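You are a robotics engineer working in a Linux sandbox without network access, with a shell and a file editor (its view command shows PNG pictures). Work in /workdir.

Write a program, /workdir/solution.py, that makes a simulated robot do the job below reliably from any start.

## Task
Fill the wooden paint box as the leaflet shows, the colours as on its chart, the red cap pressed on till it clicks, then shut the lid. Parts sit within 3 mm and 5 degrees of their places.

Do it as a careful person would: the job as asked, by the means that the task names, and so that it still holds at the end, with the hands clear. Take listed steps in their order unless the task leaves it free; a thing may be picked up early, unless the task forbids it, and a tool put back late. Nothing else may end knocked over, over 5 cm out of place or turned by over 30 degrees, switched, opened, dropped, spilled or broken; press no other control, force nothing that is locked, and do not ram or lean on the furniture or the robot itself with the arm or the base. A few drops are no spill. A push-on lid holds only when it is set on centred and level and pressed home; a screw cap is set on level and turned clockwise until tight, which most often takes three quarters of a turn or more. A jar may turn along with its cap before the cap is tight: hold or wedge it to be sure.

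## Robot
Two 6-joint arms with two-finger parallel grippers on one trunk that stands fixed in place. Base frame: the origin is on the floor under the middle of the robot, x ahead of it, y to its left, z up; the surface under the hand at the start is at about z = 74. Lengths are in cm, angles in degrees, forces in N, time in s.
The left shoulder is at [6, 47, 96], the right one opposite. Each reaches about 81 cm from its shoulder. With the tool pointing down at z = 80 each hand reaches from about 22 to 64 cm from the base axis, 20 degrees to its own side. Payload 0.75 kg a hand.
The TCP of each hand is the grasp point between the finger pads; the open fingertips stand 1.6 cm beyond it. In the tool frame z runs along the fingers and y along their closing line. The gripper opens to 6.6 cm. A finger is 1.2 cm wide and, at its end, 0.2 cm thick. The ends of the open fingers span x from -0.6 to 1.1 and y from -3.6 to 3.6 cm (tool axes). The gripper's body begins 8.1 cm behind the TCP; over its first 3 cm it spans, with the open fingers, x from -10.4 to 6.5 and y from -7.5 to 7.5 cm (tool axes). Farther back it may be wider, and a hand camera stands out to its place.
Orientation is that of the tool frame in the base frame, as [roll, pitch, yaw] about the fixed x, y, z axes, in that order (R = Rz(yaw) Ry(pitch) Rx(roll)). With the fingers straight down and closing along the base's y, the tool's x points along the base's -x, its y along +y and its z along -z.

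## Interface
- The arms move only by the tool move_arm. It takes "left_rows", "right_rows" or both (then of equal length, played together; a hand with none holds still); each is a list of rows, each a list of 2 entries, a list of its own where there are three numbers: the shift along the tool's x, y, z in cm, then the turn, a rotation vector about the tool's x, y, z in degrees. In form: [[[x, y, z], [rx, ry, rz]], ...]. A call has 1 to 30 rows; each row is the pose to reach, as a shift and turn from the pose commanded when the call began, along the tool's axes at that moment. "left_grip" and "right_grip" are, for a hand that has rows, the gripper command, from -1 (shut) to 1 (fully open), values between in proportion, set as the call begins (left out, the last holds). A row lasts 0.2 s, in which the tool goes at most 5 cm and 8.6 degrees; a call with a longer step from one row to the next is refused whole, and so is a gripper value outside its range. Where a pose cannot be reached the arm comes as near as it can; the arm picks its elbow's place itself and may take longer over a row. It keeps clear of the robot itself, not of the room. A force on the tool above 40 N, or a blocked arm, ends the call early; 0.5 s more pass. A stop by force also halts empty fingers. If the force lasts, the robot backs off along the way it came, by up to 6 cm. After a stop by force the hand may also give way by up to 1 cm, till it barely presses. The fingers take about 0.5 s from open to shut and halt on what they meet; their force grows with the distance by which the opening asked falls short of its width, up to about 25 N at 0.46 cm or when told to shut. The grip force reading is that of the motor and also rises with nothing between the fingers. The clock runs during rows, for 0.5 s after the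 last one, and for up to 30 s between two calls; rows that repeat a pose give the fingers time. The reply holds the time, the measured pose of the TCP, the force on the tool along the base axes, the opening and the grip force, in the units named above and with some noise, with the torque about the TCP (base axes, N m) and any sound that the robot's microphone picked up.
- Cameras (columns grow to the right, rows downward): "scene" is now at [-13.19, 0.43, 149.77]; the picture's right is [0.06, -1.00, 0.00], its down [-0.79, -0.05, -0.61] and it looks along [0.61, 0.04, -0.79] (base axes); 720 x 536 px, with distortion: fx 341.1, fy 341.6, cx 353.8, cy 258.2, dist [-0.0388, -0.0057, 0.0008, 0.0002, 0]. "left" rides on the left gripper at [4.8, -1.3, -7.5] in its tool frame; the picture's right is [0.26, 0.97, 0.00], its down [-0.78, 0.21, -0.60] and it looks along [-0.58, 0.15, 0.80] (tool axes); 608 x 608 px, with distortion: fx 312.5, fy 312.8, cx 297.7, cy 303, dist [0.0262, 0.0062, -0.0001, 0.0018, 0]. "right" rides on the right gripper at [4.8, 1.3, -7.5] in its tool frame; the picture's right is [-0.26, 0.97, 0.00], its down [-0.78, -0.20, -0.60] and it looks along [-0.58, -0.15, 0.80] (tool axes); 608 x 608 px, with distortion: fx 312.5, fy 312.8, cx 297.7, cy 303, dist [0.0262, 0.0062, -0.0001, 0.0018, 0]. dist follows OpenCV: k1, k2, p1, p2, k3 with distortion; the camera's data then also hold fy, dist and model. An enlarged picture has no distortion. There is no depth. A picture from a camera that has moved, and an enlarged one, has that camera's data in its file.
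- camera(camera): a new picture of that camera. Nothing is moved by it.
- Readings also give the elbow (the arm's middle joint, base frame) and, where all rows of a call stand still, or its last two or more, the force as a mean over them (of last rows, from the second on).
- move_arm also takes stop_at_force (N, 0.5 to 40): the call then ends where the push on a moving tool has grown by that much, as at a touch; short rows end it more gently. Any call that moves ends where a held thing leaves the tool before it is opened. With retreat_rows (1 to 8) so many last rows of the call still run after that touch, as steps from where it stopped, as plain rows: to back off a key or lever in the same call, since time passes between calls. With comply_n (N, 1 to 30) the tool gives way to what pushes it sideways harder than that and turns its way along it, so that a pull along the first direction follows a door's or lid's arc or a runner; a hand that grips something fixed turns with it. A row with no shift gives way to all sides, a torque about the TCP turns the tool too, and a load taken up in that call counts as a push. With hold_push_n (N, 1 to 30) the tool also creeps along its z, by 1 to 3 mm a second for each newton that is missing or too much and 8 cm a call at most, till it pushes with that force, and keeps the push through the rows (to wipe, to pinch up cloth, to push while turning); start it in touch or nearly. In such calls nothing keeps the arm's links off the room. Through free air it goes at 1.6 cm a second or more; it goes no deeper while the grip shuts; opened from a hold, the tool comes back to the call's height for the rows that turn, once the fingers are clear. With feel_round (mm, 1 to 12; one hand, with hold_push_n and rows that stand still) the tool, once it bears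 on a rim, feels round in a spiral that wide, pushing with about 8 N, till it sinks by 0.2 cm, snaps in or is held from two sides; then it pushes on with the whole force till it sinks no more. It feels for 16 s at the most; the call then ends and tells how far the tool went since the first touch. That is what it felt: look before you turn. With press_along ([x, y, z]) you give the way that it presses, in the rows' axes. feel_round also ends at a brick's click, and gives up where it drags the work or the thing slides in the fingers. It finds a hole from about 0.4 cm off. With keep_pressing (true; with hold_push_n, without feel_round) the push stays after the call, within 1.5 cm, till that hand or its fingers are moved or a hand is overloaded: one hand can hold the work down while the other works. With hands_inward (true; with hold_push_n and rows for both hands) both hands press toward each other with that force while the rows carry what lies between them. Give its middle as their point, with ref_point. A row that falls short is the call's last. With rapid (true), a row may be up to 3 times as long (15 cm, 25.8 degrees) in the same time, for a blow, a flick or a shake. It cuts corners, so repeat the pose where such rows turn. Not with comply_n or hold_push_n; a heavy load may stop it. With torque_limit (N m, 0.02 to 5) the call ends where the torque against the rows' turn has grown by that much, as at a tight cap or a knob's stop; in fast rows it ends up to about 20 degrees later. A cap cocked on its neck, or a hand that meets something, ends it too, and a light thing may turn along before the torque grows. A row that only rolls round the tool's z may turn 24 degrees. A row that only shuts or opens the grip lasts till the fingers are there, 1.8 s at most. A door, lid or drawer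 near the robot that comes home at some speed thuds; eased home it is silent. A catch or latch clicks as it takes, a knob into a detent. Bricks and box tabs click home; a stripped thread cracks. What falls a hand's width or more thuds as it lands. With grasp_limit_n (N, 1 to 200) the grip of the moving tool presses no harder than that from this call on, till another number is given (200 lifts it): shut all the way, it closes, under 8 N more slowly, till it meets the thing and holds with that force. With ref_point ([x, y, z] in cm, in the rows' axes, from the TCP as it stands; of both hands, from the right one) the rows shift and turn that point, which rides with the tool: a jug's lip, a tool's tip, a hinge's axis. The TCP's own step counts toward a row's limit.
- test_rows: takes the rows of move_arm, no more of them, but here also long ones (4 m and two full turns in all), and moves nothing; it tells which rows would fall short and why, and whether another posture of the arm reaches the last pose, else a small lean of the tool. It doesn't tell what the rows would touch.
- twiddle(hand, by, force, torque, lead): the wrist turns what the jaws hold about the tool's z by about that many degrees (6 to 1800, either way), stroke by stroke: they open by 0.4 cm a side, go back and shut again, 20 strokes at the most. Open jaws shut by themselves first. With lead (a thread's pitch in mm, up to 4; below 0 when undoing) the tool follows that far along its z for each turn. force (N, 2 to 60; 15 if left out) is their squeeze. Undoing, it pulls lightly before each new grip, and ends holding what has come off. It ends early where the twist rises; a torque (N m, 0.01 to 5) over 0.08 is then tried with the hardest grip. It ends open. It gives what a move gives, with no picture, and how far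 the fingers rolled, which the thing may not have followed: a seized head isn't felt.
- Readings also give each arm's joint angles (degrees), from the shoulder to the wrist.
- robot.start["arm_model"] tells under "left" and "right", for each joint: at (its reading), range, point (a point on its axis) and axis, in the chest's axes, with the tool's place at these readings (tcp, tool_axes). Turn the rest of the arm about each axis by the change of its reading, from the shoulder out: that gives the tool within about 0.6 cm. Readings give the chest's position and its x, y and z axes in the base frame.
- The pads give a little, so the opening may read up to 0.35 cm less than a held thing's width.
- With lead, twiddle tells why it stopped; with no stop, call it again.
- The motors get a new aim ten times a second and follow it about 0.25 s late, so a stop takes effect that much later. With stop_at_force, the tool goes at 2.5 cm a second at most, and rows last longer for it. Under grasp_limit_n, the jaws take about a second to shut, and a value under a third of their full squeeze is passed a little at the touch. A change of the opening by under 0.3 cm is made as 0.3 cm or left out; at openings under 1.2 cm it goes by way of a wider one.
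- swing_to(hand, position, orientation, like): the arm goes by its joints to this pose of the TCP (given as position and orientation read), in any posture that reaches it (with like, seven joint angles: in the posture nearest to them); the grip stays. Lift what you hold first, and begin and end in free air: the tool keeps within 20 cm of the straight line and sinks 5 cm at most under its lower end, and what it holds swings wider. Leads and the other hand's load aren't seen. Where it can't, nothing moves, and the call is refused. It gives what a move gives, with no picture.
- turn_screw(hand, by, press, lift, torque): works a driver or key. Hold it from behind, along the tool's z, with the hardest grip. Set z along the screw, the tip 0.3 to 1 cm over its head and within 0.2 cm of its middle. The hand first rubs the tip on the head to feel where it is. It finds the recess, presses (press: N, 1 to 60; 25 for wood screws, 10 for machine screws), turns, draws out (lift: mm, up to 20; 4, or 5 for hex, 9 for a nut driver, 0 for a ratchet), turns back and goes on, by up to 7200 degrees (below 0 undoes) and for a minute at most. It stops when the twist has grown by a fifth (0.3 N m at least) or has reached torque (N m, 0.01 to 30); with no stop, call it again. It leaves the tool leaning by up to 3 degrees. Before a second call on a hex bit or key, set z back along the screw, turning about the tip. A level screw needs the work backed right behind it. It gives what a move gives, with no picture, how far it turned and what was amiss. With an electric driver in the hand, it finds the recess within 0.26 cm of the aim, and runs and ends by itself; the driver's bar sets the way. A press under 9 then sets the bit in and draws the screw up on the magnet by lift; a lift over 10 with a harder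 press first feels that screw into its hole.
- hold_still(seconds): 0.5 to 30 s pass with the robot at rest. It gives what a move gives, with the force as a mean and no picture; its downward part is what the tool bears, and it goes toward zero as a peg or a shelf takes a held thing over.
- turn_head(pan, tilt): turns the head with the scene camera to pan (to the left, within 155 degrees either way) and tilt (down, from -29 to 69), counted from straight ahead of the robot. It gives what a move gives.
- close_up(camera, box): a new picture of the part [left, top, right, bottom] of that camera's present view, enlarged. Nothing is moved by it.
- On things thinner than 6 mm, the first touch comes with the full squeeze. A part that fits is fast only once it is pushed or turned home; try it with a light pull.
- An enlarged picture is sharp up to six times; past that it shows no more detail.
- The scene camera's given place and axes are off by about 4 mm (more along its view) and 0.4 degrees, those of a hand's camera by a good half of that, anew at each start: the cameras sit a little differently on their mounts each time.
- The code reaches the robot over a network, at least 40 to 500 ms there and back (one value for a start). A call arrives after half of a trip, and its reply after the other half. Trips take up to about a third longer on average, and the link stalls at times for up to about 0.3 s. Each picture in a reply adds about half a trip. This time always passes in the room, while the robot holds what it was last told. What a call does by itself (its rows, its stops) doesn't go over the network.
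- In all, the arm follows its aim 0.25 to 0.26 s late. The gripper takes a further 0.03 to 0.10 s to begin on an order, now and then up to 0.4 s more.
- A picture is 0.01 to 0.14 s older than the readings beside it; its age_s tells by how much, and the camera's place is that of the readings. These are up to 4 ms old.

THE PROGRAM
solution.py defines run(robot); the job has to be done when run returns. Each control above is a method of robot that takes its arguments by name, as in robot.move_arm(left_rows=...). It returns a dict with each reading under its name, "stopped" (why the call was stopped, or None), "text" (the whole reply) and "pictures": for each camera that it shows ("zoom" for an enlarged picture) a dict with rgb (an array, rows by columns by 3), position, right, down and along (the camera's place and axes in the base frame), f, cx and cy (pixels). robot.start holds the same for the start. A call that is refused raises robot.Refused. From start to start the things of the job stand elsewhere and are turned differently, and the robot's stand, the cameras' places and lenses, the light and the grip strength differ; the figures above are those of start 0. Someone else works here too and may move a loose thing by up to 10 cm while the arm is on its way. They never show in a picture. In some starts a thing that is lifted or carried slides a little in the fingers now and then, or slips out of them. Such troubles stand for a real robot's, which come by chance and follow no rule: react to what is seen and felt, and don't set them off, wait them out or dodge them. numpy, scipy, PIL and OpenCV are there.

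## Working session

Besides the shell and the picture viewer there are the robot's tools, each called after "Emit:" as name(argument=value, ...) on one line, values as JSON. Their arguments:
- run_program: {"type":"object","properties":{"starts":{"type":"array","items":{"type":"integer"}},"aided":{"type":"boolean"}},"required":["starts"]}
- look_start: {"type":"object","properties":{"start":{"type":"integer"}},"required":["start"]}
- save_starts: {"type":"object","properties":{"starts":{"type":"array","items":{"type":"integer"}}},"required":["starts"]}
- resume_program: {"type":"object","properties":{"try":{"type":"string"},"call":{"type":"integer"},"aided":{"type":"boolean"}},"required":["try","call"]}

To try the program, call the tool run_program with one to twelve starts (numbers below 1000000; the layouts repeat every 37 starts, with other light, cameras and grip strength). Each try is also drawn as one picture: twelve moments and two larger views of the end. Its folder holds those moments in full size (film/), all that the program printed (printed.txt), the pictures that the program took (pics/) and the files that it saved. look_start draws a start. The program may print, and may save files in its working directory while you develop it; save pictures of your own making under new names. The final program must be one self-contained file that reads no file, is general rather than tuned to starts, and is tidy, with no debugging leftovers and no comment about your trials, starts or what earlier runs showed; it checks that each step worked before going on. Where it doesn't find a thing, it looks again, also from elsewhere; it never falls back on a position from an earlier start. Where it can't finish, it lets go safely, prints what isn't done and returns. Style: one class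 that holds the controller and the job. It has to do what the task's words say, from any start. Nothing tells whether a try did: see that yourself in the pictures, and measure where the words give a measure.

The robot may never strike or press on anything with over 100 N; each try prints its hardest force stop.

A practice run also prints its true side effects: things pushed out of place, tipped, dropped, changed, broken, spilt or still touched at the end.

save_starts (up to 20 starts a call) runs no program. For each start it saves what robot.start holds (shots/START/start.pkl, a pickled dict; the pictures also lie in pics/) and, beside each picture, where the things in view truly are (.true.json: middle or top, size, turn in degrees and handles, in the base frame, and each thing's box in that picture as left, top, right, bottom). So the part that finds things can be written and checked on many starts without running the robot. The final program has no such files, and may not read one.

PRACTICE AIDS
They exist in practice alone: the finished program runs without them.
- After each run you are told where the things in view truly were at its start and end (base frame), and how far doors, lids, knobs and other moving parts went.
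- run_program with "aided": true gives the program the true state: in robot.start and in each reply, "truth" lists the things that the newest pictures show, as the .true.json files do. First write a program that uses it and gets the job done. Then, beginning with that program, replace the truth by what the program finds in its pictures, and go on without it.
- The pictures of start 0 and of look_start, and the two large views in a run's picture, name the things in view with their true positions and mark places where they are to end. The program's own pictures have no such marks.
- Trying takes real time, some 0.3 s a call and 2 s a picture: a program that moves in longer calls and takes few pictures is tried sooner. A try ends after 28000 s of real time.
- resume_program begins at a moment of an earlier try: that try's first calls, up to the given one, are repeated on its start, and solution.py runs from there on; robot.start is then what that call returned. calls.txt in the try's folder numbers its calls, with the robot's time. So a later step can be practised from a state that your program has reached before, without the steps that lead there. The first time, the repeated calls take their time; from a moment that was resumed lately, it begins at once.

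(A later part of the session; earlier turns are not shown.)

```bash
cd /workdir; cat exp/common.py exp/full.py exp/e16.py exp/e17.py; cat tools/build.sh tools/bench.py tools/sv.py tools/fr.py; ls runs | tail -20
```

```text
import pickle, time, base64, zlib
np.set_printoptions(precision=2,suppress=True,linewidth=200)
def show(T): return f"{T[:3,3]} {np.round(rotvec(T),1)}"
class J(PaintBoxJob):
    n=0
    def truth(s,name):
        t=[t for t in s.state.get('truth',[]) if name in t['name']]
        return t[0] if t else None
    def t(s): return s.state['clock']
    def dump(s,f):
        pickle.dump({k:v for k,v in vars(s).items() if k not in('robot','state','lenses','log')},open(f,'wb'))
    def say(s,*a):
        open('log.txt','a').write(f"{s.t():6.1f} #{s.n} "+' '.join(str(x) for x in a)+'\n')
    def call(s,control,**a):
        r=PaintBoxJob.call(s,control,**a); s.n+=1
        if r.get('stopped'): s.say('STOP',control,r['stopped'])
        for l in r['text'].split(chr(10)):
            if 'heard' in l: s.say('SOUND',l)
        return r
    def send(s,hand,aims,opening=None,**o):
        q0=s.angles(hand); a0=backward(hand,s.arms[hand].aim)
        try: return PaintBoxJob.send(s,hand,aims,opening,**o)
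        finally:
            import sys
            f=sys._getframe(1); who=[]
            for _ in range(4): who.append(f.f_code.co_name); f=f.f_back
            pickle.dump((s.n,hand,who,q0,a0,[backward(hand,T) for T in aims[-4:]],s.angles(hand),s.arms[hand].load,s.state[hand+'_contact_force']),open('moves.pkl','ab'))
    def note(s,kind,name,*a):
        if kind in('sight','load','box','seated'):
            view,f,guess=a; d=inv(guess)@f.pose
            s.say(kind,name,show(d),'met %.2f n %d'%(f.met,f.count),'disc %.2f'%discord(view,PARTS[name],f.pose) if name in PARTS else '', 'tilt %.0f'%tilt_of(f.pose) if tilt_of(f.pose)>8 else '')
            pickle.dump((kind,name,{k:v for k,v in vars(view).items() if k not in('image','hidden')},guess,f.pose,s.box,list(s.placed),{h:s.opening(h) for h in HANDS}),open('notes.pkl','ab'))
            im=view.image.clip(0,255).astype(np.uint8)[...,::-1].copy()
            if hasattr(f,'edges'):
                for p,h in zip(pixels(view,carry(f.pose,f.edges[:,:3])),f.hit): cv2.circle(im,tuple(int(x) for x in np.rint(p*8)),10,(0,255,0) if h else (0,0,255),-1,cv2.LINE_AA,3)
            cv2.imwrite(f'n{s.n:04d}_{kind}_{name}.jpg',im)
        elif kind=='stage':
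            hand,what,corner=a; T=inv(s.box)@s.tool(hand)@inv(s.arms[hand].grasp); d=inv(seat_of(name))@T
            low=np.r_[corner or (0,0),0]*PARTS[name].size/2
            s.say(what,name,corner,'corner',carry(d,low)-low-[0,0,.8],'rot',np.round(rotvec(d),1),'F',s.state[hand+'_contact_force'],'w',s.opening(hand),'q',s.angles(hand).round(0),'trim',s.arms[hand].trim)
        elif kind=='plan':
            p=a[0]; g=p.grasp; s.say('PLAN',name,p.hand,'az %.0f lean %.0f'%(np.degrees(np.arctan2(g[1,1],g[0,1]))+90,-np.degrees(np.arcsin(g[2,0]))),'cost %.1f'%p.cost,'stage',None if p.place is None else p.place[:2,3])
        elif kind=='merit':
            m,j,found=a
            if m[j]<.75: s.say(kind,name,'%.2f'%m[j],found[j].spot,'tilt %.0f'%tilt_of(found[j].pose))
        elif kind=='done': s.dump(f'state_{s.n}_{name}.pkl')
        elif kind=='grip': s.say(kind,name,show(a[0]))
        else: s.say(kind,name,*a)
def resumed(robot,blob):
    st=dict(robot.start); pics={}
    for c in ('scene','left','right'): r=robot.camera(camera=c); pics[c]=r['pictures'][c]
    st.update(r); st['pictures']=pics
    class R:
        start=st
        def __getattr__(s,k): return getattr(robot,k)
    j=J(R()); vars(j).update(pickle.loads(zlib.decompress(base64.b64decode(blob))))
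    return j
def run(robot):
    J(robot).work()
class S(J):
    def assign(s,tiles,names): pass
def run(robot):
    j=S(robot); j.find_box(); j.survey_room(); j.survey(ORDER); j.note('done','ready')
def run(robot):
    j=J(robot); j.prepare(); j.note('done','ready')
    for name in ['teal','brown','grey','blue']:
        try: j.put_in(name)
        except RuntimeError as e: j.say('FAIL',e); j.free_hands()
        j.note('done',name)
#!/bin/bash
# build.sh [experiment file]: joins the parts into solution.py
cd /workdir; cat src/*.py > lib.py; cp lib.py solution.py
if [ -n "$1" ]; then cat "$@" >> solution.py; fi
python3 -c "import ast;ast.parse(open('solution.py').read())"
"""replays the surveys of many runs and compares them with the truth"""
import sys; sys.path.insert(0,'/workdir/tools')
from sv import *
import lib
from multiprocessing import Pool
def first_tile(run):
    z=sorted(int(os.path.basename(f)[:3]) for f in glob.glob(f'runs/{run}/pics/*_zoom.png') if os.path.basename(f)[3]=='_')
    for n in z:
        if all(n+k in z for k in range(7)): return n+1 if run[:3]!='025' else n
def start_box(run):
    for l in open(f'runs/{run}/log.txt') if os.path.exists(f'runs/{run}/log.txt') else []:
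        if 'room box' in l:
            a=[float(x) for x in l.split('room box')[1].split('{')[0].replace('[',' ').replace(']',' ').split()]
            return flat(a[0],a[1],DECK,a[5])
def one(run):
    s=int(run.split('start')[1]); j=replay(run,start_box(run))
    j.merits={}; j.cols={}
    def note(kind,name,m,k,found):
        if name in COLOURS: others=[]
        else: others=[m[i] for i in range(len(m)) if norm(found[i].spot-found[k].spot)>2]
        j.merits[name]=(m[k],max(others,default=0)); f=found[k]
        if name in COLOURS:
            others=[m[i] for i in range(len(m)) if found[i].spot[1]<j.room.left-2]
            j.merits[name]=(m[k],max(others,default=0))
        j.cols[name]=(f.met,f.score,discord(f.view,PARTS[name],f.pose),j.merits[name][1])
    j.note=note
    t=time.time(); j.survey(ORDER); pickle.dump(j.cols,open(f'/tmp/cols_{run}.pkl','wb')); t=time.time()-t
    tr=truth(s); out=[]
    offs={}
    for name in ORDER:
        k=[k for k in tr if name==k.split()[0] and 'pan' in k or name in k.split() and name not in COLOURS and (name!='pot' or 'cap' not in k)]
        if name not in j.poses: out.append(name+' MISSING'); continue
        if k: offs[name]=j.poses[name][:2,3]-tr[k[0]]['centre'][:2]
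    m=np.median(list(offs.values()),0)
    out+=[f'{n} off {norm(o-m):.1f}' for n,o in offs.items() if norm(o-m)>1.6]
    out+=[f'{n} tilt {tilt_of(T):.0f}' for n,T in j.poses.items() if tilt_of(T)>12]
    mer=getattr(j,'merits',{})
    return f"{run} {t:.0f}s {out} "+' '.join(f'{n}:{a:.2f}/{b:.2f}' for n,(a,b) in mer.items() if a<float(sys.argv[1]) or a-b<.2)
if __name__=='__main__':
    cv2.setNumThreads(1)
    runs=sys.argv[2:] or [os.path.basename(r) for r in sorted(glob.glob('runs/02[4-9]_*'))]
    with Pool(2) as p:
        for r in p.imap(one,runs): print(r,flush=True)
"""sv.py run first-picture [names]: replays a whole survey from a run's pictures"""
import sys; sys.path.insert(0,'/workdir/tools')
from notes import *
from off import offline
def replay(run,box=None):
    s=int(run.split('start')[1])%37
    f=sorted(glob.glob(f'runs/{run}/state_*'),key=lambda f:int(f.split('state_')[1].split('_')[0]))[0]
    j=offline(f,s); j.poses={}
    j.lenses={c:V(f'runs/{run}/pics/000_{c}') for c in ('scene','left','right')}
    if box is not None: j.box=box
    fs=sorted((f for f in glob.glob(f'runs/{run}/pics/*.png')),key=lambda f:int(os.path.basename(f).split('_')[0]))
    i=next(i for i in range(len(fs)) if all('zoom' in f for f in fs[i:i+8]))
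    k=[i+(0 if 'scene' in fs[i-1] else 1)]
    def look(camera,points=None):
        v=V(fs[k[0]][:-4]); k[0]+=1; return v
    j.look=look
    return j
def truth(s):
    return {t['name']:t for f in glob.glob(f'shots/{s%37}/pics/*.true.json') for t in json.load(open(f))['things']}
import sys; sys.path.insert(0,'/workdir/tools')
from d import *
def moves(run):
    out=[]; f=open(f'runs/{run}/moves.pkl','rb')
    while True:
        try: out.append(pickle.load(f))
        except EOFError: return out
023_start8
024_start2
024_start22
024_start33
024_start8
025_start37
025_start38
025_start40
025_start41
025_start42
025_start43
025_start44
025_start46
025_start47
025_start48
025_start50
025_start51
026_start33
027_start49
027_start60
```

```bash
cd /workdir; grep -n -E "brown" runs/027_start60/log.txt | cut -c1-260 | head -90
```

```text
161: 629.7 #357 PLAN brown left az 180 lean 7 cost 1.5 stage None
162: 636.4 #360 sight brown [ 0.35  0.11 -0.23] [-0.  -0.8 -0.5] met 0.73 n 282 disc 0.12 
163: 639.9 #363 sight brown [ 0.07  0.03 -0.02] [ 0.1 -0.3  0. ] met 0.72 n 279 disc 0.12 
164: 644.1 #366 grip brown [-0.02 -0.03  0.01] [ 0.  -0.2  0.1]
165: 653.6 #371 load brown [0.03 0.01 0.08] [0.  0.2 0.2] met 0.92 n 278 disc 0.18 tilt 11
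167: 656.4 #373 over brown (-1, -1) corner [0.19 0.31 0.27] rot [ 5.9 -9.5  0.1] F [-11.5, 11.7, 1.9] w 3.68 q [ 49.  49.  67.  23.  60. -76.] trim [ 0.11  0.01 -0.04  0.22 -0.09 -0.15]
168: 657.8 #374 down brown (-1, -1) corner [ 0.29  0.43 -0.28] rot [ 6.1 -9.6 -0. ] F [-2.0, 3.1, 3.9] w 3.68 q [ 49.  49.  67.  23.  59. -76.] trim [ 0.11  0.01 -0.04  0.22 -0.09 -0.15]
169: 660.8 #377 settled brown (-1, -1) corner [ 0.27  0.22 -0.46] rot [ 5.9 -9.6  0.2] F [12.2, -13.5, -4.9] w 3.68 q [ 49.  49.  67.  23.  59. -76.] trim [ 0.17 -0.24  0.17  0.21  0.08 -0.15]
170: 662.1 #378 pushed brown (-1, -1) corner [-0.32 -0.22 -0.29] rot [ 6.  -9.  -0.8] F [10.3, -14.1, -4.7] w 3.68 q [ 49.  48.  69.  22.  58. -77.] trim [ 0.17 -0.24  0.17  0.21  0.08 -0.15]
171: 664.9 #379 seat brown (-1, -1) corner [-0.22  0.16 -0.22] rot [ 0.4  0.7 -0.2] F [-9.4, 12.8, 10.0] w 3.68 q [ 52.  56.  53.  12.  73. -66.] trim [ 0.17 -0.24  0.17  0.21  0.08 -0.15]
172: 667.6 #382 load brown [-0.01  0.04  0.01] [-0.   0.1 -0.2] met 0.87 n 267 disc 0.17 
174: 671.7 #385 over brown (-1, -1) corner [0.35 0.15 0.14] rot [ 5.8 -9.5 -0.2] F [-0.8, -0.4, -5.1] w 3.68 q [ 49.  48.  68.  23.  59. -76.] trim [-0.14 -0.28  0.1   0.23 -0.11 -0.02]
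175: 673.1 #386 down brown (-1, -1) corner [ 0.4   0.3  -0.09] rot [ 6.1 -9.6 -0. ] F [-5.7, 5.6, 2.8] w 3.68 q [ 49.  49.  68.  23.  58. -76.] trim [-0.14 -0.28  0.1   0.23 -0.11 -0.02]
176: 675.1 #388 settled brown (-1, -1) corner [ 0.33  0.27 -0.28] rot [ 5.9 -9.5 -0.1] F [-8.7, 9.7, 2.2] w 3.68 q [ 49.  49.  67.  23.  59. -76.] trim [-0.21 -0.21  0.14  0.23 -0.25 -0.08]
177: 676.5 #389 pushed brown (-1, -1) corner [ 0.11  0.05 -0.34] rot [ 6.3 -9.4 -0.1] F [9.2, -14.6, -4.4] w 3.68 q [ 49.  48.  69.  23.  58. -77.] trim [-0.21 -0.21  0.14  0.23 -0.25 -0.08]
178: 679.2 #390 seat brown (-1, -1) corner [-0.44  0.25 -0.15] rot [ 0.4  0.7 -0.2] F [-7.1, 12.3, 12.4] w 3.68 q [ 51.  55.  54.  12.  73. -66.] trim [-0.21 -0.21  0.14  0.23 -0.25 -0.08]
179: 681.9 #393 load brown [-0.   -0.05  0.  ] [ 0.2 -0.1  0.2] met 0.79 n 240 disc 0.15 
181: 686.1 #396 over brown (-1, -1) corner [0.46 0.33 0.29] rot [ 6.  -9.7 -0.2] F [12.6, -14.8, -4.5] w 3.68 q [ 49.  49.  67.  23.  60. -76.] trim [-0.18 -0.66  0.77  0.15 -0.41 -0.2 ]
182: 687.7 #397 down brown (-1, -1) corner [ 0.26  0.27 -0.11] rot [ 6.2 -9.5  0.1] F [4.6, -6.4, 0.6] w 3.68 q [ 49.  49.  67.  23.  59. -76.] trim [-0.18 -0.66  0.77  0.15 -0.41 -0.2 ]
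183: 690.6 #400 settled brown (-1, -1) corner [ 0.26  0.24 -0.13] rot [ 6.1 -9.5  0. ] F [-6.8, 8.1, 2.4] w 3.68 q [ 49.  49.  67.  23.  59. -76.] trim [-0.17 -0.12  0.27  0.28 -0.32 -0.3 ]
184: 692.0 #401 pushed brown (-1, -1) corner [-0.31 -0.02 -0.24] rot [ 6.4 -8.9 -0.7] F [9.2, -13.6, -3.9] w 3.68 q [ 49.  48.  69.  23.  58. -77.] trim [-0.17 -0.12  0.27  0.28 -0.32 -0.3 ]
185: 694.8 #402 seat brown (-1, -1) corner [-0.41  0.22 -0.15] rot [ 0.5  0.9 -0.5] F [-12.7, 16.1, 11.5] w 3.68 q [ 52.  56.  53.  12.  73. -67.] trim [-0.17 -0.12  0.27  0.28 -0.32 -0.3 ]
186: 696.2 #403 ERR brown the brown does not go into its place
187: 703.8 #407 load brown [ 0.03 -0.   -0.04] [-0.3 -0.2 -0.2] met 0.62 n 192 disc 0.15 
189: 716.5 #415 PLAN brown left az 180 lean 7 cost 1.5 stage None
190: 726.6 #418 sight brown [ 0.32 -0.06 -0.21] [-0.  -0.8  0.1] met 0.73 n 283 disc 0.10 
191: 730.0 #421 sight brown [ 0.03  0.01 -0.02] [ 0.1 -0.3  0. ] met 0.71 n 275 disc 0.11 
192: 735.9 #426 grip brown [-0.06 -0.1  -0.08] [ 0.2 -0.2 -0.2]
193: 745.5 #431 load brown [0.12 0.06 0.03] [0.4 0.  0. ] met 0.86 n 265 disc 0.20 tilt 11
195: 747.2 #432 over brown (-1, -1) corner [0.42 0.29 0.33] rot [ 6.  -9.3  0. ] F [-10.5, 10.8, 2.5] w 3.68 q [ 49.  48.  67.  23.  60. -76.] trim [-0.1  -0.03  0.11  0.15 -0.06 -0.21]
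196: 748.8 #433 down brown (-1, -1) corner [0.47 0.37 0.02] rot [ 6.1 -9.4 -0.4] F [1.6, -3.2, 3.6] w 3.68 q [ 49.  49.  67.  23.  60. -76.] trim [-0.1  -0.03  0.11  0.15 -0.06 -0.21]
197: 750.9 #435 settled brown (-1, -1) corner [ 0.25  0.29 -0.25] rot [ 6.1 -9.5 -0.1] F [3.2, -4.7, 2.4] w 3.68 q [ 49.  49.  67.  23.  59. -76.] trim [-0.16  0.09  0.22  0.26 -0.22 -0.23]
198: 752.3 #436 pushed brown (-1, -1) corner [ 0.05  0.06 -0.5 ] rot [ 6.2 -9.2 -0.3] F [11.0, -16.1, -5.7] w 3.68 q [ 49.  49.  69.  23.  58. -77.] trim [-0.16  0.09  0.22  0.26 -0.22 -0.23]
199: 755.1 #437 seat brown (-1, -1) corner [-0.18 -0.   -0.85] rot [-0.1  0.8 -0.3] F [-1.8, 4.1, 8.1] w 3.68 q [ 52.  56.  53.  12.  73. -66.] trim [-0.16  0.09  0.22  0.26 -0.22 -0.23]
201: 761.7 #443 seated brown [ 0.07  0.02 -0.05] [0.  0.4 0.1] met 0.98 n 310 disc 0.16 
202: 761.7 #443 snug brown snug 0.98 loose 0.98 discord 0.19 [ 0.06  0.03 -0.05] [0.3 0.6 0.3]
350:1319.3 #707 seated brown [0.05 0.1  0.02] [ 0.1  0.  -0. ] met 0.63 n 200 disc 0.15 
351:1319.3 #707 snug brown snug 0.63 loose 0.65 discord 0.18 [0.05 0.11 0.01] [0.9 1.6 1.4]
```

```bash
cd /workdir; grep -h -E " (over|down|settled|pushed|seat) " runs/027_start49/log.txt | cut -c1-230 | head -100
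```

```text
 224.5 #123 over yellow (-1, -1) corner [0.23 0.3  0.24] rot [ 5.9 -9.7  0.2] F [4.5, -3.0, -2.3] w 2.28 q [38. 54. 59.  7. 47. -4.] trim [ 0.12 -0.05 -0.11 -0.05  0.02 -0.02]
 225.7 #124 down yellow (-1, -1) corner [ 0.15  0.25 -0.23] rot [ 5.8 -9.4 -0.1] F [-3.7, 4.0, 2.9] w 2.28 q [38. 54. 59.  7. 46. -4.] trim [ 0.12 -0.05 -0.11 -0.05  0.02 -0.02]
 228.3 #127 settled yellow (-1, -1) corner [ 0.23  0.17 -0.29] rot [ 5.7 -9.6 -0.1] F [-3.4, 3.8, -2.4] w 2.28 q [38. 54. 59.  7. 46. -4.] trim [ 0.24 -0.01 -0.6  -0.08  0.02  0.08]
 229.5 #128 pushed yellow (-1, -1) corner [-0.68 -0.08 -0.16] rot [ 6.1 -8.9 -0.2] F [14.0, -12.4, -4.6] w 2.28 q [38. 53. 61.  7. 45. -5.] trim [ 0.24 -0.01 -0.6  -0.08  0.02  0.08]
 232.2 #129 seat yellow (-1, -1) corner [-0.78  0.27 -0.09] rot [0.3 0.1 0.9] F [-11.6, 13.1, 8.9] w 2.28 q [41. 60. 46. -6. 59.  5.] trim [ 0.24 -0.01 -0.6  -0.08  0.02  0.08]
 238.8 #135 over yellow (-1, -1) corner [0.28 0.27 0.3 ] rot [ 5.8 -9.6  0.1] F [-2.4, 1.7, -4.5] w 2.28 q [39. 54. 58.  6. 47. -3.] trim [ 0.1  -0.36  0.12  0.27 -0.3  -0.42]
 240.0 #136 down yellow (-1, -1) corner [0.25 0.54 0.16] rot [ 6.7 -9.4 -0.2] F [1.6, -1.0, 3.3] w 2.28 q [39. 54. 58.  6. 46. -3.] trim [ 0.1  -0.36  0.12  0.27 -0.3  -0.42]
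 242.3 #139 settled yellow (-1, -1) corner [ 0.37  0.36 -0.17] rot [ 6.2 -9.7 -0.2] F [-5.6, 4.6, 2.7] w 2.28 q [39. 54. 59.  7. 46. -4.] trim [ 0.1   0.05 -0.04 -0.2   0.07 -0.09]
 243.5 #140 pushed yellow (-1, -1) corner [-0.11 -0.24 -0.37] rot [ 5.9 -8.9 -0.6] F [13.1, -13.6, -6.1] w 2.28 q [39. 53. 61.  6. 45. -4.] trim [ 0.1   0.05 -0.04 -0.2   0.07 -0.09]
 246.1 #141 seat yellow (-1, -1) corner [-0.2  -0.26 -0.82] rot [-0.8  0.1  0.1] F [-8.5, 8.5, 6.9] w 2.28 q [42. 61. 46. -6. 59.  5.] trim [ 0.1   0.05 -0.04 -0.2   0.07 -0.09]
 273.2 #165 over orange (1, -1) corner [-0.2   0.43  0.38] rot [ 6.3  9.4 -0.1] F [7.2, -8.4, -0.7] w 2.28 q [ 48.  56.  54. -21.  52.  18.] trim [-0.06 -0.01  0.32 -0.27 -0.4   0.26]
 274.6 #166 down orange (1, -1) corner [-0.41  0.26 -0.43] rot [6.1 9.8 0.1] F [-3.0, 2.7, 3.7] w 2.28 q [ 48.  57.  55. -21.  51.  18.] trim [-0.06 -0.01  0.32 -0.27 -0.4   0.26]
 276.2 #168 settled orange (1, -1) corner [-0.33  0.3  -0.35] rot [6.1 9.6 0.1] F [5.0, -7.3, -2.2] w 2.28 q [ 48.  57.  55. -21.  51.  18.] trim [-0.09 -0.01  0.16 -0.09 -0.32 -0.05]
 277.4 #169 pushed orange (1, -1) corner [ 0.06 -0.06 -0.45] rot [6.1 8.9 0.2] F [15.6, -13.7, -5.3] w 2.28 q [ 49.  56.  56. -21.  50.  19.] trim [-0.09 -0.01  0.16 -0.09 -0.32 -0.05]
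 280.0 #170 seat orange (1, -1) corner [ 0.07 -0.19 -0.82] rot [-0.4 -0.2 -0.1] F [-11.0, 10.1, 5.9] w 2.28 q [45. 60. 47. -6. 58.  8.] trim [-0.09 -0.01  0.16 -0.09 -0.32 -0.05]
 305.8 #192 over red (1, -1) corner [-0.3   0.34  0.37] rot [ 6.1  9.4 -0. ] F [3.6, -5.2, 1.0] w 2.28 q [ 51.  57.  53. -22.  52.  22.] trim [ 0.06  0.07  0.1  -0.25 -0.26  0.32]
 307.2 #193 down red (1, -1) corner [-0.32  0.41 -0.38] rot [6.3 9.4 0. ] F [-0.1, 2.2, 4.4] w 2.28 q [ 51.  58.  53. -22.  51.  22.] trim [ 0.06  0.07  0.1  -0.25 -0.26  0.32]
 309.6 #196 settled red (1, -1) corner [-0.19  0.27 -0.35] rot [5.9 9.2 0.2] F [3.2, -5.2, -3.8] w 2.28 q [ 51.  58.  53. -22.  51.  22.] trim [ 0.1  -0.06  0.13 -0.26 -0.3   0.12]
 310.8 #197 pushed red (1, -1) corner [ 0.09 -0.13 -0.42] rot [6.1 8.9 0.4] F [15.1, -14.7, -5.6] w 2.28 q [ 52.  57.  55. -22.  50.  23.] trim [ 0.1  -0.06  0.13 -0.26 -0.3   0.12]
 313.3 #198 seat red (1, -1) corner [ 0.15 -0.25 -0.87] rot [-0.7 -0.3  0.2] F [-11.9, 11.8, 5.0] w 2.28 q [48. 61. 47. -7. 57. 12.] trim [ 0.1  -0.06  0.13 -0.26 -0.3   0.12]
 345.4 #221 over pink (1, -1) corner [-0.2   0.62  0.67] rot [6.6 9.3 0.2] F [6.1, -8.8, -1.0] w 2.28 q [ 54.  60.  47. -22.  57.  25.] trim [ 0.18 -0.1   0.56 -0.23 -0.34  0.43]
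 347.2 #222 down pink (1, -1) corner [-0.24  0.26 -0.11] rot [6.  9.4 0.2] F [1.1, -1.4, 3.4] w 2.28 q [ 54.  60.  47. -22.  56.  25.] trim [ 0.18 -0.1   0.56 -0.23 -0.34  0.43]
 348.7 #224 settled pink (1, -1) corner [-0.36  0.28 -0.33] rot [6.2 9.8 0. ] F [-4.3, 5.6, 2.7] w 2.28 q [ 54.  60.  48. -23.  56.  26.] trim [ 0.14  0.02  0.33 -0.08 -0.07  0.28]
 349.9 #225 pushed pink (1, -1) corner [-0.01 -0.02 -0.51] rot [5.6 9.2 0.6] F [12.6, -10.8, -5.1] w 2.28 q [ 55.  60.  48. -22.  56.  26.] trim [ 0.14  0.02  0.33 -0.08 -0.07  0.28]
 352.5 #226 seat pink (1, -1) corner [ 0.26 -0.26 -0.79] rot [-0.9 -0.2  0.4] F [-10.7, 11.6, 6.8] w 2.28 q [51. 63. 41. -8. 61. 17.] trim [ 0.14  0.02  0.33 -0.08 -0.07  0.28]
 383.2 #251 over purple (1, -1) corner [-0.25  0.2   0.19] rot [ 6.   9.5 -0. ] F [-3.9, 7.9, -0.5] w 2.28 q [ 57.  64.  39. -22.  62.  26.] trim [-0.06  0.01 -0.44  0.1   0.14 -0.17]
 384.3 #252 down purple (1, -1) corner [-0.2   0.31 -0.03] rot [6.1 9.4 0.1] F [-11.2, 16.6, 1.8] w 2.28 q [ 57.  64.  39. -22.  62.  26.] trim [-0.06  0.01 -0.44  0.1   0.14 -0.17]
 385.1 #253 settled purple (1, -1) corner [-0.21  0.31 -0.28] rot [ 6.   9.5 -0. ] F [-1.8, 1.4, 2.4] w 2.28 q [ 57.  64.  39. -22.  62.  26.] trim [-0.08 -0.08 -0.21  0.03 -0.   -0.12]
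 386.3 #254 pushed purple (1, -1) corner [ 0.03  0.08 -0.43] rot [5.7 8.9 0.6] F [11.3, -10.7, -5.1] w 2.28 q [ 58.  64.  39. -22.  62.  27.] trim [-0.08 -0.08 -0.21  0.03 -0.   -0.12]
 388.9 #255 seat purple (1, -1) corner [ 0.12 -0.07 -0.86] rot [-0.5 -0.6  0.3] F [-11.8, 15.5, 4.2] w 2.28 q [53. 67. 33. -8. 66. 19.] trim [-0.08 -0.08 -0.21  0.03 -0.   -0.12]
 430.3 #281 over blue (1, -1) corner [-0.41  0.25  0.24] rot [5.9 9.7 0.2] F [-0.6, 1.9, 0.5] w 2.28 q [  61.   58.   54.  -31.   48. -142.] trim [ 0.06 -0.04  0.09  0.05 -0.33 -0.05]
 431.5 #282 down blue (1, -1) corner [-0.35  0.28 -0.45] rot [5.9 9.7 0. ] F [-5.9, 12.3, 2.6] w 2.28 q [  61.   59.   54.  -31.   47. -142.] trim [ 0.06 -0.04  0.09  0.05 -0.33 -0.05]
 433.1 #284 settled blue (1, -1) corner [-0.32  0.33 -0.38] rot [ 6.   9.6 -0.2] F [3.9, -6.5, -3.8] w 2.28 q [  61.   59.   54.  -31.   47. -142.] trim [ 0.07 -0.21  0.25 -0.15 -0.38  0.07]
 434.3 #285 pushed blue (1, -1) corner [ 0.09 -0.06 -0.43] rot [5.8 9.  0.5] F [9.0, -9.0, -6.4] w 2.28 q [  61.   58.   55.  -31.   47. -141.] trim [ 0.07 -0.21  0.25 -0.15 -0.38  0.07]
 436.9 #286 seat blue (1, -1) corner [ 0.32 -0.3  -0.84] rot [-0.4 -0.4  0.1] F [-2.1, 0.0, 2.0] w 2.28 q [  58.   59.   53.  -14.   47. -152.] trim [ 0.07 -0.21  0.25 -0.15 -0.38  0.07]
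 469.3 #308 over teal (-1, -1) corner [0.25 0.26 0.3 ] rot [ 5.8 -9.5 -0.2] F [-11.1, 8.7, 2.2] w 3.68 q [  34.   49.   68.   24.   59. -106.] trim [ 0.05  0.08  0.03  0.16 -0.19  0.01]
 470.5 #309 down teal (-1, -1) corner [ 0.3   0.39 -0.16] rot [ 6.1 -9.6  0.3] F [-0.6, 0.5, 3.3] w 3.68 q [  34.   50.   68.   24.   58. -106.] trim [ 0.05  0.08  0.03  0.16 -0.19  0.01]
 472.1 #311 settled teal (-1, -1) corner [ 0.32  0.33 -0.24] rot [ 6.1 -9.3  0. ] F [4.1, -2.2, -1.5] w 3.68 q [  34.   50.   68.   24.   57. -106.] trim [ 0.02  0.11  0.16  0.28 -0.13 -0.26]
 473.3 #312 pushed teal (-1, -1) corner [ 0.06 -0.02 -0.39] rot [ 5.9 -9.3 -0.5] F [12.4, -11.9, -5.3] w 3.68 q [  34.   50.   69.   24.   57. -107.] trim [ 0.02  0.11  0.16  0.28 -0.13 -0.26]
 475.9 #313 seat teal (-1, -1) corner [-0.08 -0.08 -0.93] rot [-0.2  0.6 -0.6] F [-12.1, 10.2, 6.2] w 3.68 q [ 38.  54.  59.  11.  66. -95.] trim [ 0.02  0.11  0.16  0.28 -0.13 -0.26]
 507.3 #336 over green (-1, -1) corner [0.3  0.26 0.4 ] rot [ 5.9 -9.6  0.2] F [-3.7, 3.0, 2.2] w 3.68 q [41. 48. 68.  8. 55. 89.] trim [-0.02  0.07  0.24  0.05 -0.41 -0.23]
 508.7 #337 down green (-1, -1) corner [ 0.26  0.41 -0.27] rot [ 6.3 -9.5  0.1] F [0.1, 0.1, 4.1] w 3.68 q [41. 49. 68.  8. 54. 89.] trim [-0.02  0.07  0.24  0.05 -0.41 -0.23]
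 509.5 #338 settled green (-1, -1) corner [ 0.27  0.35 -0.28] rot [ 6.2 -9.5  0. ] F [-0.2, 1.1, -0.3] w 3.68 q [41. 49. 68.  8. 54. 89.] trim [-0.01  0.1   0.2   0.08 -0.32 -0.24]
 510.8 #339 pushed green (-1, -1) corner [-0.02 -0.05 -0.47] rot [ 6.1 -9.2 -0.6] F [11.4, -13.6, -5.5] w 3.68 q [41. 48. 70.  8. 53. 88.] trim [-0.01  0.1   0.2   0.08 -0.32 -0.24]
 513.4 #340 seat green (-1, -1) corner [-0.14 -0.08 -0.86] rot [-0.3  0.1 -0.3] F [-9.8, 11.6, 5.6] w 3.68 q [45. 55. 57. -2. 67. 97.] trim [-0.01  0.1   0.2   0.08 -0.32 -0.24]
 541.8 #366 over beige (1, 1) corner [-0.42 -0.46  0.29] rot [-6.5  9.7  0.2] F [-4.8, 3.4, -0.2] w 2.28 q [ 53.  48.  68. -20.  54.  24.] trim [-0.11  0.08  0.1  -0.18 -0.44 -0.  ]
 543.1 #367 down beige (1, 1) corner [-0.27 -0.2  -0.34] rot [-5.9  9.5 -0.1] F [1.7, -1.7, 1.9] w 2.28 q [ 53.  49.  68. -20.  53.  24.] trim [-0.11  0.08  0.1  -0.18 -0.44 -0.  ]
 545.5 #370 settled beige (1, 1) corner [-0.3  -0.19 -0.21] rot [-5.8  9.5  0. ] F [-6.1, 8.5, 2.1] w 2.28 q [ 53.  49.  68. -20.  53.  24.] trim [-0.07  0.19 -0.08 -0.11 -0.21 -0.01]
 546.8 #371 pushed beige (1, 1) corner [-0.05  0.04 -0.42] rot [-6.3  9.7  0.3] F [-10.4, 16.2, 5.4] w 2.28 q [ 53.  50.  66. -20.  54.  24.] trim [-0.07  0.19 -0.08 -0.11 -0.21 -0.01]
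 549.4 #372 seat beige (1, 1) corner [ 0.    0.1  -0.83] rot [-0.2 -0.1  0.2] F [5.2, -7.4, 1.4] w 2.28 q [ 50.  45.  79. -13.  37.  21.] trim [-0.07  0.19 -0.08 -0.11 -0.21 -0.01]
 577.3 #393 over brown (-1, -1) corner [0.31 0.39 0.41] rot [ 6.3 -9.6  0. ] F [-0.5, 0.4, 3.4] w 3.68 q [45. 50. 66. 16. 54. 88.] trim [ 0.03  0.12 -0.02 -0.14  0.11  0.1 ]
 578.7 #394 down brown (-1, -1) corner [ 0.28  0.33 -0.14] rot [ 6.1 -9.5  0.2] F [-0.9, 1.1, 3.1] w 3.68 q [45. 50. 66. 16. 54. 88.] trim [ 0.03  0.12 -0.02 -0.14  0.11  0.1 ]
 579.5 #395 settled brown (-1, -1) corner [ 0.25  0.24 -0.35] rot [ 5.9 -9.5  0.1] F [-2.5, 3.5, 3.4] w 3.68 q [45. 50. 66. 16. 54. 88.] trim [ 0.04  0.11 -0.05 -0.11  0.09  0.02]
 580.6 #396 pushed brown (-1, -1) corner [ 0.01 -0.05 -0.53] rot [ 6.  -9.  -0.1] F [10.8, -14.4, -5.4] w 3.68 q [45. 50. 68. 16. 53. 87.] trim [ 0.04  0.11 -0.05 -0.11  0.09  0.02]
 583.2 #397 seat brown (-1, -1) corner [-0.1  -0.05 -0.89] rot [-0.6  0.6 -0.3] F [-5.5, 6.6, 6.5] w 3.68 q [48. 57. 53.  5. 68. 98.] trim [ 0.04  0.11 -0.05 -0.11  0.09  0.02]
 607.5 #418 over grey (-1, -1) corner [0.4  0.25 0.3 ] rot [ 6.1 -9.5  0.1] F [-4.1, 4.5, 3.0] w 3.68 q [48. 51. 63. 15. 55. 92.] trim [-0.14  0.16 -0.09  0.07  0.05 -0.2 ]
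 609.1 #419 down grey (-1, -1) corner [ 0.42  0.32 -0.35] rot [ 6.1 -9.6 -0.2] F [-4.0, 3.2, 2.9] w 3.68 q [48. 52. 63. 15. 55. 91.] trim [-0.14  0.16 -0.09  0.07  0.05 -0.2 ]
 611.4 #422 settled grey (-1, -1) corner [ 0.22  0.35 -0.3 ] rot [ 6.  -9.4  0.2] F [8.1, -8.1, -2.9] w 3.68 q [48. 52. 63. 15. 55. 91.] trim [-0.06  0.01  0.1   0.21 -0.09 -0.08]
 612.6 #423 pushed grey (-1, -1) corner [-0.06 -0.1  -0.36] rot [ 6.1 -9.2 -0.1] F [11.2, -16.0, -6.8] w 3.68 q [48. 51. 65. 15. 54. 91.] trim [-0.06  0.01  0.1   0.21 -0.09 -0.08]
 615.2 #424 seat grey (-1, -1) corner [-0.17 -0.1  -0.8 ] rot [-0.2  0.5 -0.1] F [-8.3, 10.4, 6.5] w 3.68 q [ 51.  59.  49.   4.  69. 101.] trim [-0.06  0.01  0.1   0.21 -0.09 -0.08]
 649.0 #447 over black (-1, -1) corner [0.32 0.33 0.23] rot [ 5.9 -9.5  0.3] F [-10.1, 11.9, 1.6] w 3.68 q [50. 53. 59. 15. 57. 94.] trim [-0.18  0.1   0.01  0.12 -0.12 -0.49]
 650.1 #448 down black (-1, -1) corner [ 0.29  0.39 -0.14] rot [ 6.4 -9.5  0. ] F [1.7, -1.6, 3.9] w 3.68 q [50. 53. 60. 15. 56. 93.] trim [-0.18  0.1   0.01  0.12 -0.12 -0.49]
 651.7 #450 settled black (-1, -1) corner [ 0.32  0.32 -0.38] rot [ 5.9 -9.4 -0.1] F [10.1, -12.7, -4.7] w 3.68 q [50. 54. 59. 15. 56. 93.] trim [-0.22 -0.14  0.34  0.25 -0.37 -0.53]
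 653.0 #451 pushed black (-1, -1) corner [-0.04 -0.07 -0.39] rot [ 6.4 -9.5 -0.5] F [7.2, -12.5, -5.8] w 3.68 q [50. 53. 62. 16. 55. 92.] trim [-0.22 -0.14  0.34  0.25 -0.37 -0.53]
 655.7 #452 seat black (-1, -1) corner [-0.42  0.31 -0.01] rot [ 0.5  0.2 -0.3] F [-5.9, 8.3, 10.2] w 3.68 q [ 53.  61.  43.   5.  72. 102.] trim [-0.22 -0.14  0.34  0.25 -0.37 -0.53]
 661.1 #456 over black (-1, -1) corner [0.31 0.3  0.27] rot [ 5.6 -9.2  0.2] F [12.0, -14.7, -4.4] w 3.68 q [50. 53. 59. 15. 57. 94.] trim [-0.04 -0.18  0.3   0.21 -0.3  -0.3 ]
 662.3 #457 down black (-1, -1) corner [0.38 0.33 0.1 ] rot [ 6.1 -9.5 -0. ] F [-3.8, 3.2, 2.5] w 3.68 q [50. 53. 60. 15. 56. 93.] trim [-0.04 -0.18  0.3   0.21 -0.3  -0.3 ]
 664.7 #460 settled black (-1, -1) corner [ 0.37  0.27 -0.39] rot [ 6.1 -9.6 -0. ] F [8.2, -10.6, -3.6] w 3.68 q [50. 53. 60. 16. 55. 93.] trim [-0.15 -0.15  0.4   0.04 -0.3  -0.32]
 665.9 #461 pushed black (-1, -1) corner [-0.04 -0.05 -0.38] rot [ 6.4 -9.1 -0.3] F [11.0, -16.0, -5.5] w 3.68 q [50. 52. 63. 15. 54. 92.] trim [-0.15 -0.15  0.4   0.04 -0.3  -0.32]
 668.6 #462 seat black (-1, -1) corner [-0.11 -0.06 -0.79] rot [-0.   0.3 -0.4] F [-7.5, 9.4, 7.0] w 3.68 q [ 53.  61.  45.   5.  71. 102.] trim [-0.15 -0.15  0.4   0.04 -0.3  -0.32]
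 707.1 #485 over pot (1, 1) corner [-0.11 -0.19  0.13] rot [-5.   5.1 -0.1] F [-6.8, -8.4, 3.0] w 3.02 q [51. 43. 79.  6. 50. -9.] trim [ 0.02  0.2  -0.49  0.14  0.34 -0.  ]
 708.3 #486 down pot (1, 1) corner [-0.29 -0.2  -0.28] rot [-5.1  5.  -0.1] F [-7.2, -9.9, 2.5] w 3.02 q [51. 44. 79.  6. 50. -9.] trim [ 0.02  0.2  -0.49  0.14  0.34 -0.  ]
 710.6 #489 settled pot (1, 1) corner [-0.39 -0.14 -0.3 ] rot [-4.9  5.3  0.3] F [6.0, 7.8, -1.2] w 3.02 q [51. 44. 79.  6. 49. -9.] trim [ 0.07  0.09  0.08  0.11 -0.21 -0.  ]
 711.8 #490 pushed pot (1, 1) corner [ 0.01  0.03 -0.48] rot [-4.8  5.1  0.3] F [7.0, 12.1, -4.7] w 3.02 q [51. 44. 80.  6. 49. -9.] trim [ 0.07  0.09  0.08  0.11 -0.21 -0.  ]
 714.4 #491 seat pot (1, 1) corner [-0.04  0.07 -0.64] rot [-0.2 -0.  -0.2] F [-0.8, -1.4, 6.8] w 3.02 q [53. 47. 73. -2. 56. -2.] trim [ 0.07  0.09  0.08  0.11 -0.21 -0.  ]
 753.6 #516 over pad (1, 1) corner [-0.36 -0.31  0.37] rot [-8.2 12.3  0. ] F [-4.5, -4.0, 2.3] w 2.28 q [  49.   35.   93.   12.   45. -107.] trim [-0.11  0.13 -0.09 -0.09  0.08  0.03]
 755.2 #517 down pad (1, 1) corner [-0.19 -0.25 -0.66] rot [-8.2 11.7 -0.1] F [-6.0, -5.6, 2.9] w 2.28 q [  49.   37.   93.   12.   44. -106.] trim [-0.11  0.13 -0.09 -0.09  0.08  0.03]
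 757.6 #520 settled pad (1, 1) corner [-0.28 -0.26 -0.6 ] rot [-8.2 11.8 -0.2] F [3.9, 5.3, -5.5] w 2.28 q [  49.   37.   93.   12.   44. -106.] trim [-0.14 -0.38  0.38  0.43 -0.32 -0.63]
 758.8 #521 pushed pad (1, 1) corner [ 0.04 -0.06 -0.38] rot [-8.1 12.3  1.3] F [4.8, 11.3, -5.4] w 2.32 q [  49.   36.   94.   13.   43. -109.] trim [-0.14 -0.38  0.38  0.43 -0.32 -0.63]
 761.4 #522 seat pad (1, 1) corner [ 0.23  0.24 -0.84] rot [-0.2 -0.1 -0.1] F [-6.0, -10.3, 1.0] w 2.3 q [ 53.  43.  80.  -2.  60. -93.] trim [-0.14 -0.38  0.38  0.43 -0.32 -0.63]
 799.5 #544 over dish (1, -1) corner [-0.21  0.25  0.32] rot [6.1 3.4 0.3] F [-9.4, -12.0, 0.8] w 3.7 q [ 50.  51.  61. -10.  76.  -3.] trim [-0.05  0.1  -0.17  0.05  0.06  0.08]
 800.9 #545 down dish (1, -1) corner [-0.25  0.21 -0.35] rot [6.1 3.2 0. ] F [-9.5, -10.5, 2.6] w 3.7 q [ 50.  52.  61. -10.  75.  -3.] trim [-0.05  0.1  -0.17  0.05  0.06  0.08]
 803.3 #548 settled dish (1, -1) corner [-0.27  0.17 -0.36] rot [ 5.7  3.4 -0.3] F [6.2, 7.5, -4.9] w 3.7 q [ 50.  52.  61. -10.  75.  -3.] trim [-0.15  0.   -0.23 -0.08  0.17 -0.05]
 804.7 #549 pushed dish (1, -1) corner [ 0.07 -0.14 -0.27] rot [ 5.6  3.6 -0.6] F [14.2, 12.5, -5.7] w 3.7 q [50. 51. 63. -9. 74. -3.] trim [-0.15  0.   -0.23 -0.08  0.17 -0.05]
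 807.3 #550 seat dish (1, -1) corner [ 0.07 -0.25 -0.75] rot [-0.5 -0.1 -0.2] F [-12.5, -12.2, 4.8] w 3.7 q [48. 56. 55. -4. 81. -7.] trim [-0.15  0.   -0.23 -0.08  0.17 -0.05]
 838.7 #573 over cap (-1, 1) corner [ 0.26 -0.2   0.62] rot [7.5 7.2 0. ] F [2.9, 4.4, -5.1] w 3.22 q [ 56.  40.  85. -14.  44.   8.] trim [ 0.   -0.05  0.04  0.06 -0.16 -0.17]
 839.9 #574 down cap (-1, 1) corner [ 0.07 -0.24  0.41] rot [7.5 7.6 0.1] F [1.5, 0.9, 3.4] w 3.22 q [ 56.  40.  84. -14.  44.   8.] trim [ 0.   -0.05  0.04  0.06 -0.16 -0.17]
 840.7 #575 settled cap (-1, 1) corner [ 0.23 -0.26  0.19] rot [7.4 7.6 0.1] F [2.5, 1.6, 1.3] w 3.22 q [ 56.  40.  85. -14.  43.   8.] trim [ 0.    0.01 -0.02  0.08 -0.07 -0.16]
 841.9 #576 pushed cap (-1, 1) corner [ 0.02 -0.06  0.22] rot [7.6 7.2 0.6] F [-8.2, -9.6, 3.1] w 3.22 q [ 56.  41.  84. -14.  44.   7.] trim [ 0.    0.01 -0.02  0.08 -0.07 -0.16]
 844.5 #577 seat cap (-1, 1) corner [ 0.02  0.01 -0.76] rot [ 0.2  0.3 -0. ] F [-0.6, -2.7, 6.7] w 3.22 q [53. 45. 75. -3. 55. -2.] trim [ 0.    0.01 -0.02  0.08 -0.07 -0.16]
 878.3 #603 over vial (-1, -1) corner [0.36 0.03 0.36] rot [-0.1 -6.5 -0.2] F [-5.5, -7.5, 1.2] w 1.64 q [58. 37. 92. -2. 39.  1.] trim [ 0.02  0.03  0.08 -0.02 -0.25 -0.09]
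 879.9 #604 down vial (-1, -1) corner [ 0.11  0.04 -0.5 ] rot [-0.  -5.9 -0.2] F [-0.2, -1.1, 2.4] w 1.64 q [58. 38. 92. -2. 37.  1.] trim [ 0.02  0.03  0.08 -0.02 -0.25 -0.09]
 880.7 #605 settled vial (-1, -1) corner [ 0.27 -0.02 -0.57] rot [-0.1 -6.3  0.1] F [3.9, 5.9, -2.1] w 1.64 q [58. 38. 92. -2. 38.  1.] trim [ 0.04 -0.03  0.17 -0.15 -0.33  0.09]
 881.9 #606 pushed vial (-1, -1) corner [-0.21 -0.   -0.47] rot [ 0.1 -5.9  0.3] F [-6.4, -10.2, 2.3] w 1.64 q [58. 38. 91. -2. 38.  1.] trim [ 0.04 -0.03  0.17 -0.15 -0.33  0.09]
 884.5 #607 seat vial (-1, -1) corner [-0.2   0.02 -0.64] rot [-0.1  0.5 -0. ] F [3.8, 7.9, 1.7] w 1.64 q [58. 36. 98. -2. 26.  1.] trim [ 0.04 -0.03  0.17 -0.15 -0.33  0.09]
 922.0 #629 over brush (1, -1) corner [-0.25  0.02  0.4 ] rot [-0.2  2.6  0. ] F [-0.1, 1.6, 3.8] w 1.04 q [58. 58. 53. -3. 45.  3.] trim [ 0.05  0.02  0.07 -0.18 -0.2   0.14]
 923.8 #630 down brush (1, -1) corner [-0.32  0.09 -0.52] rot [0.2 2.7 0. ] F [0.5, -0.6, 3.2] w 1.04 q [58. 59. 53. -4. 44.  3.] trim [ 0.05  0.02  0.07 -0.18 -0.2   0.14]
 926.2 #633 settled brush (1, -1) corner [-0.19  0.   -0.6 ] rot [-0.   2.5 -0. ] F [-7.1, -12.4, 1.4] w 1.04 q [58. 59. 54. -3. 44.  3.] trim [ 0.05  0.2  -0.51 -0.26 -0.    0.14]
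 927.4 #634 pushed brush (1, -1) corner [ 0.31  0.02 -0.83] rot [0.  2.7 0. ] F [10.8, 16.4, -5.6] w 1.04 q [58. 58. 57. -3. 42.  3.] trim [ 0.05  0.2  -0.51 -0.26 -0.    0.14]
 930.0 #635 seat brush (1, -1) corner [ 0.09 -0.06 -0.67] rot [-0.  -0.4 -0.2] F [-9.6, -14.2, 8.1] w 1.04 q [58. 61. 50. -3. 49.  4.] trim [ 0.05  0.2  -0.51 -0.26 -0.    0.14]
```

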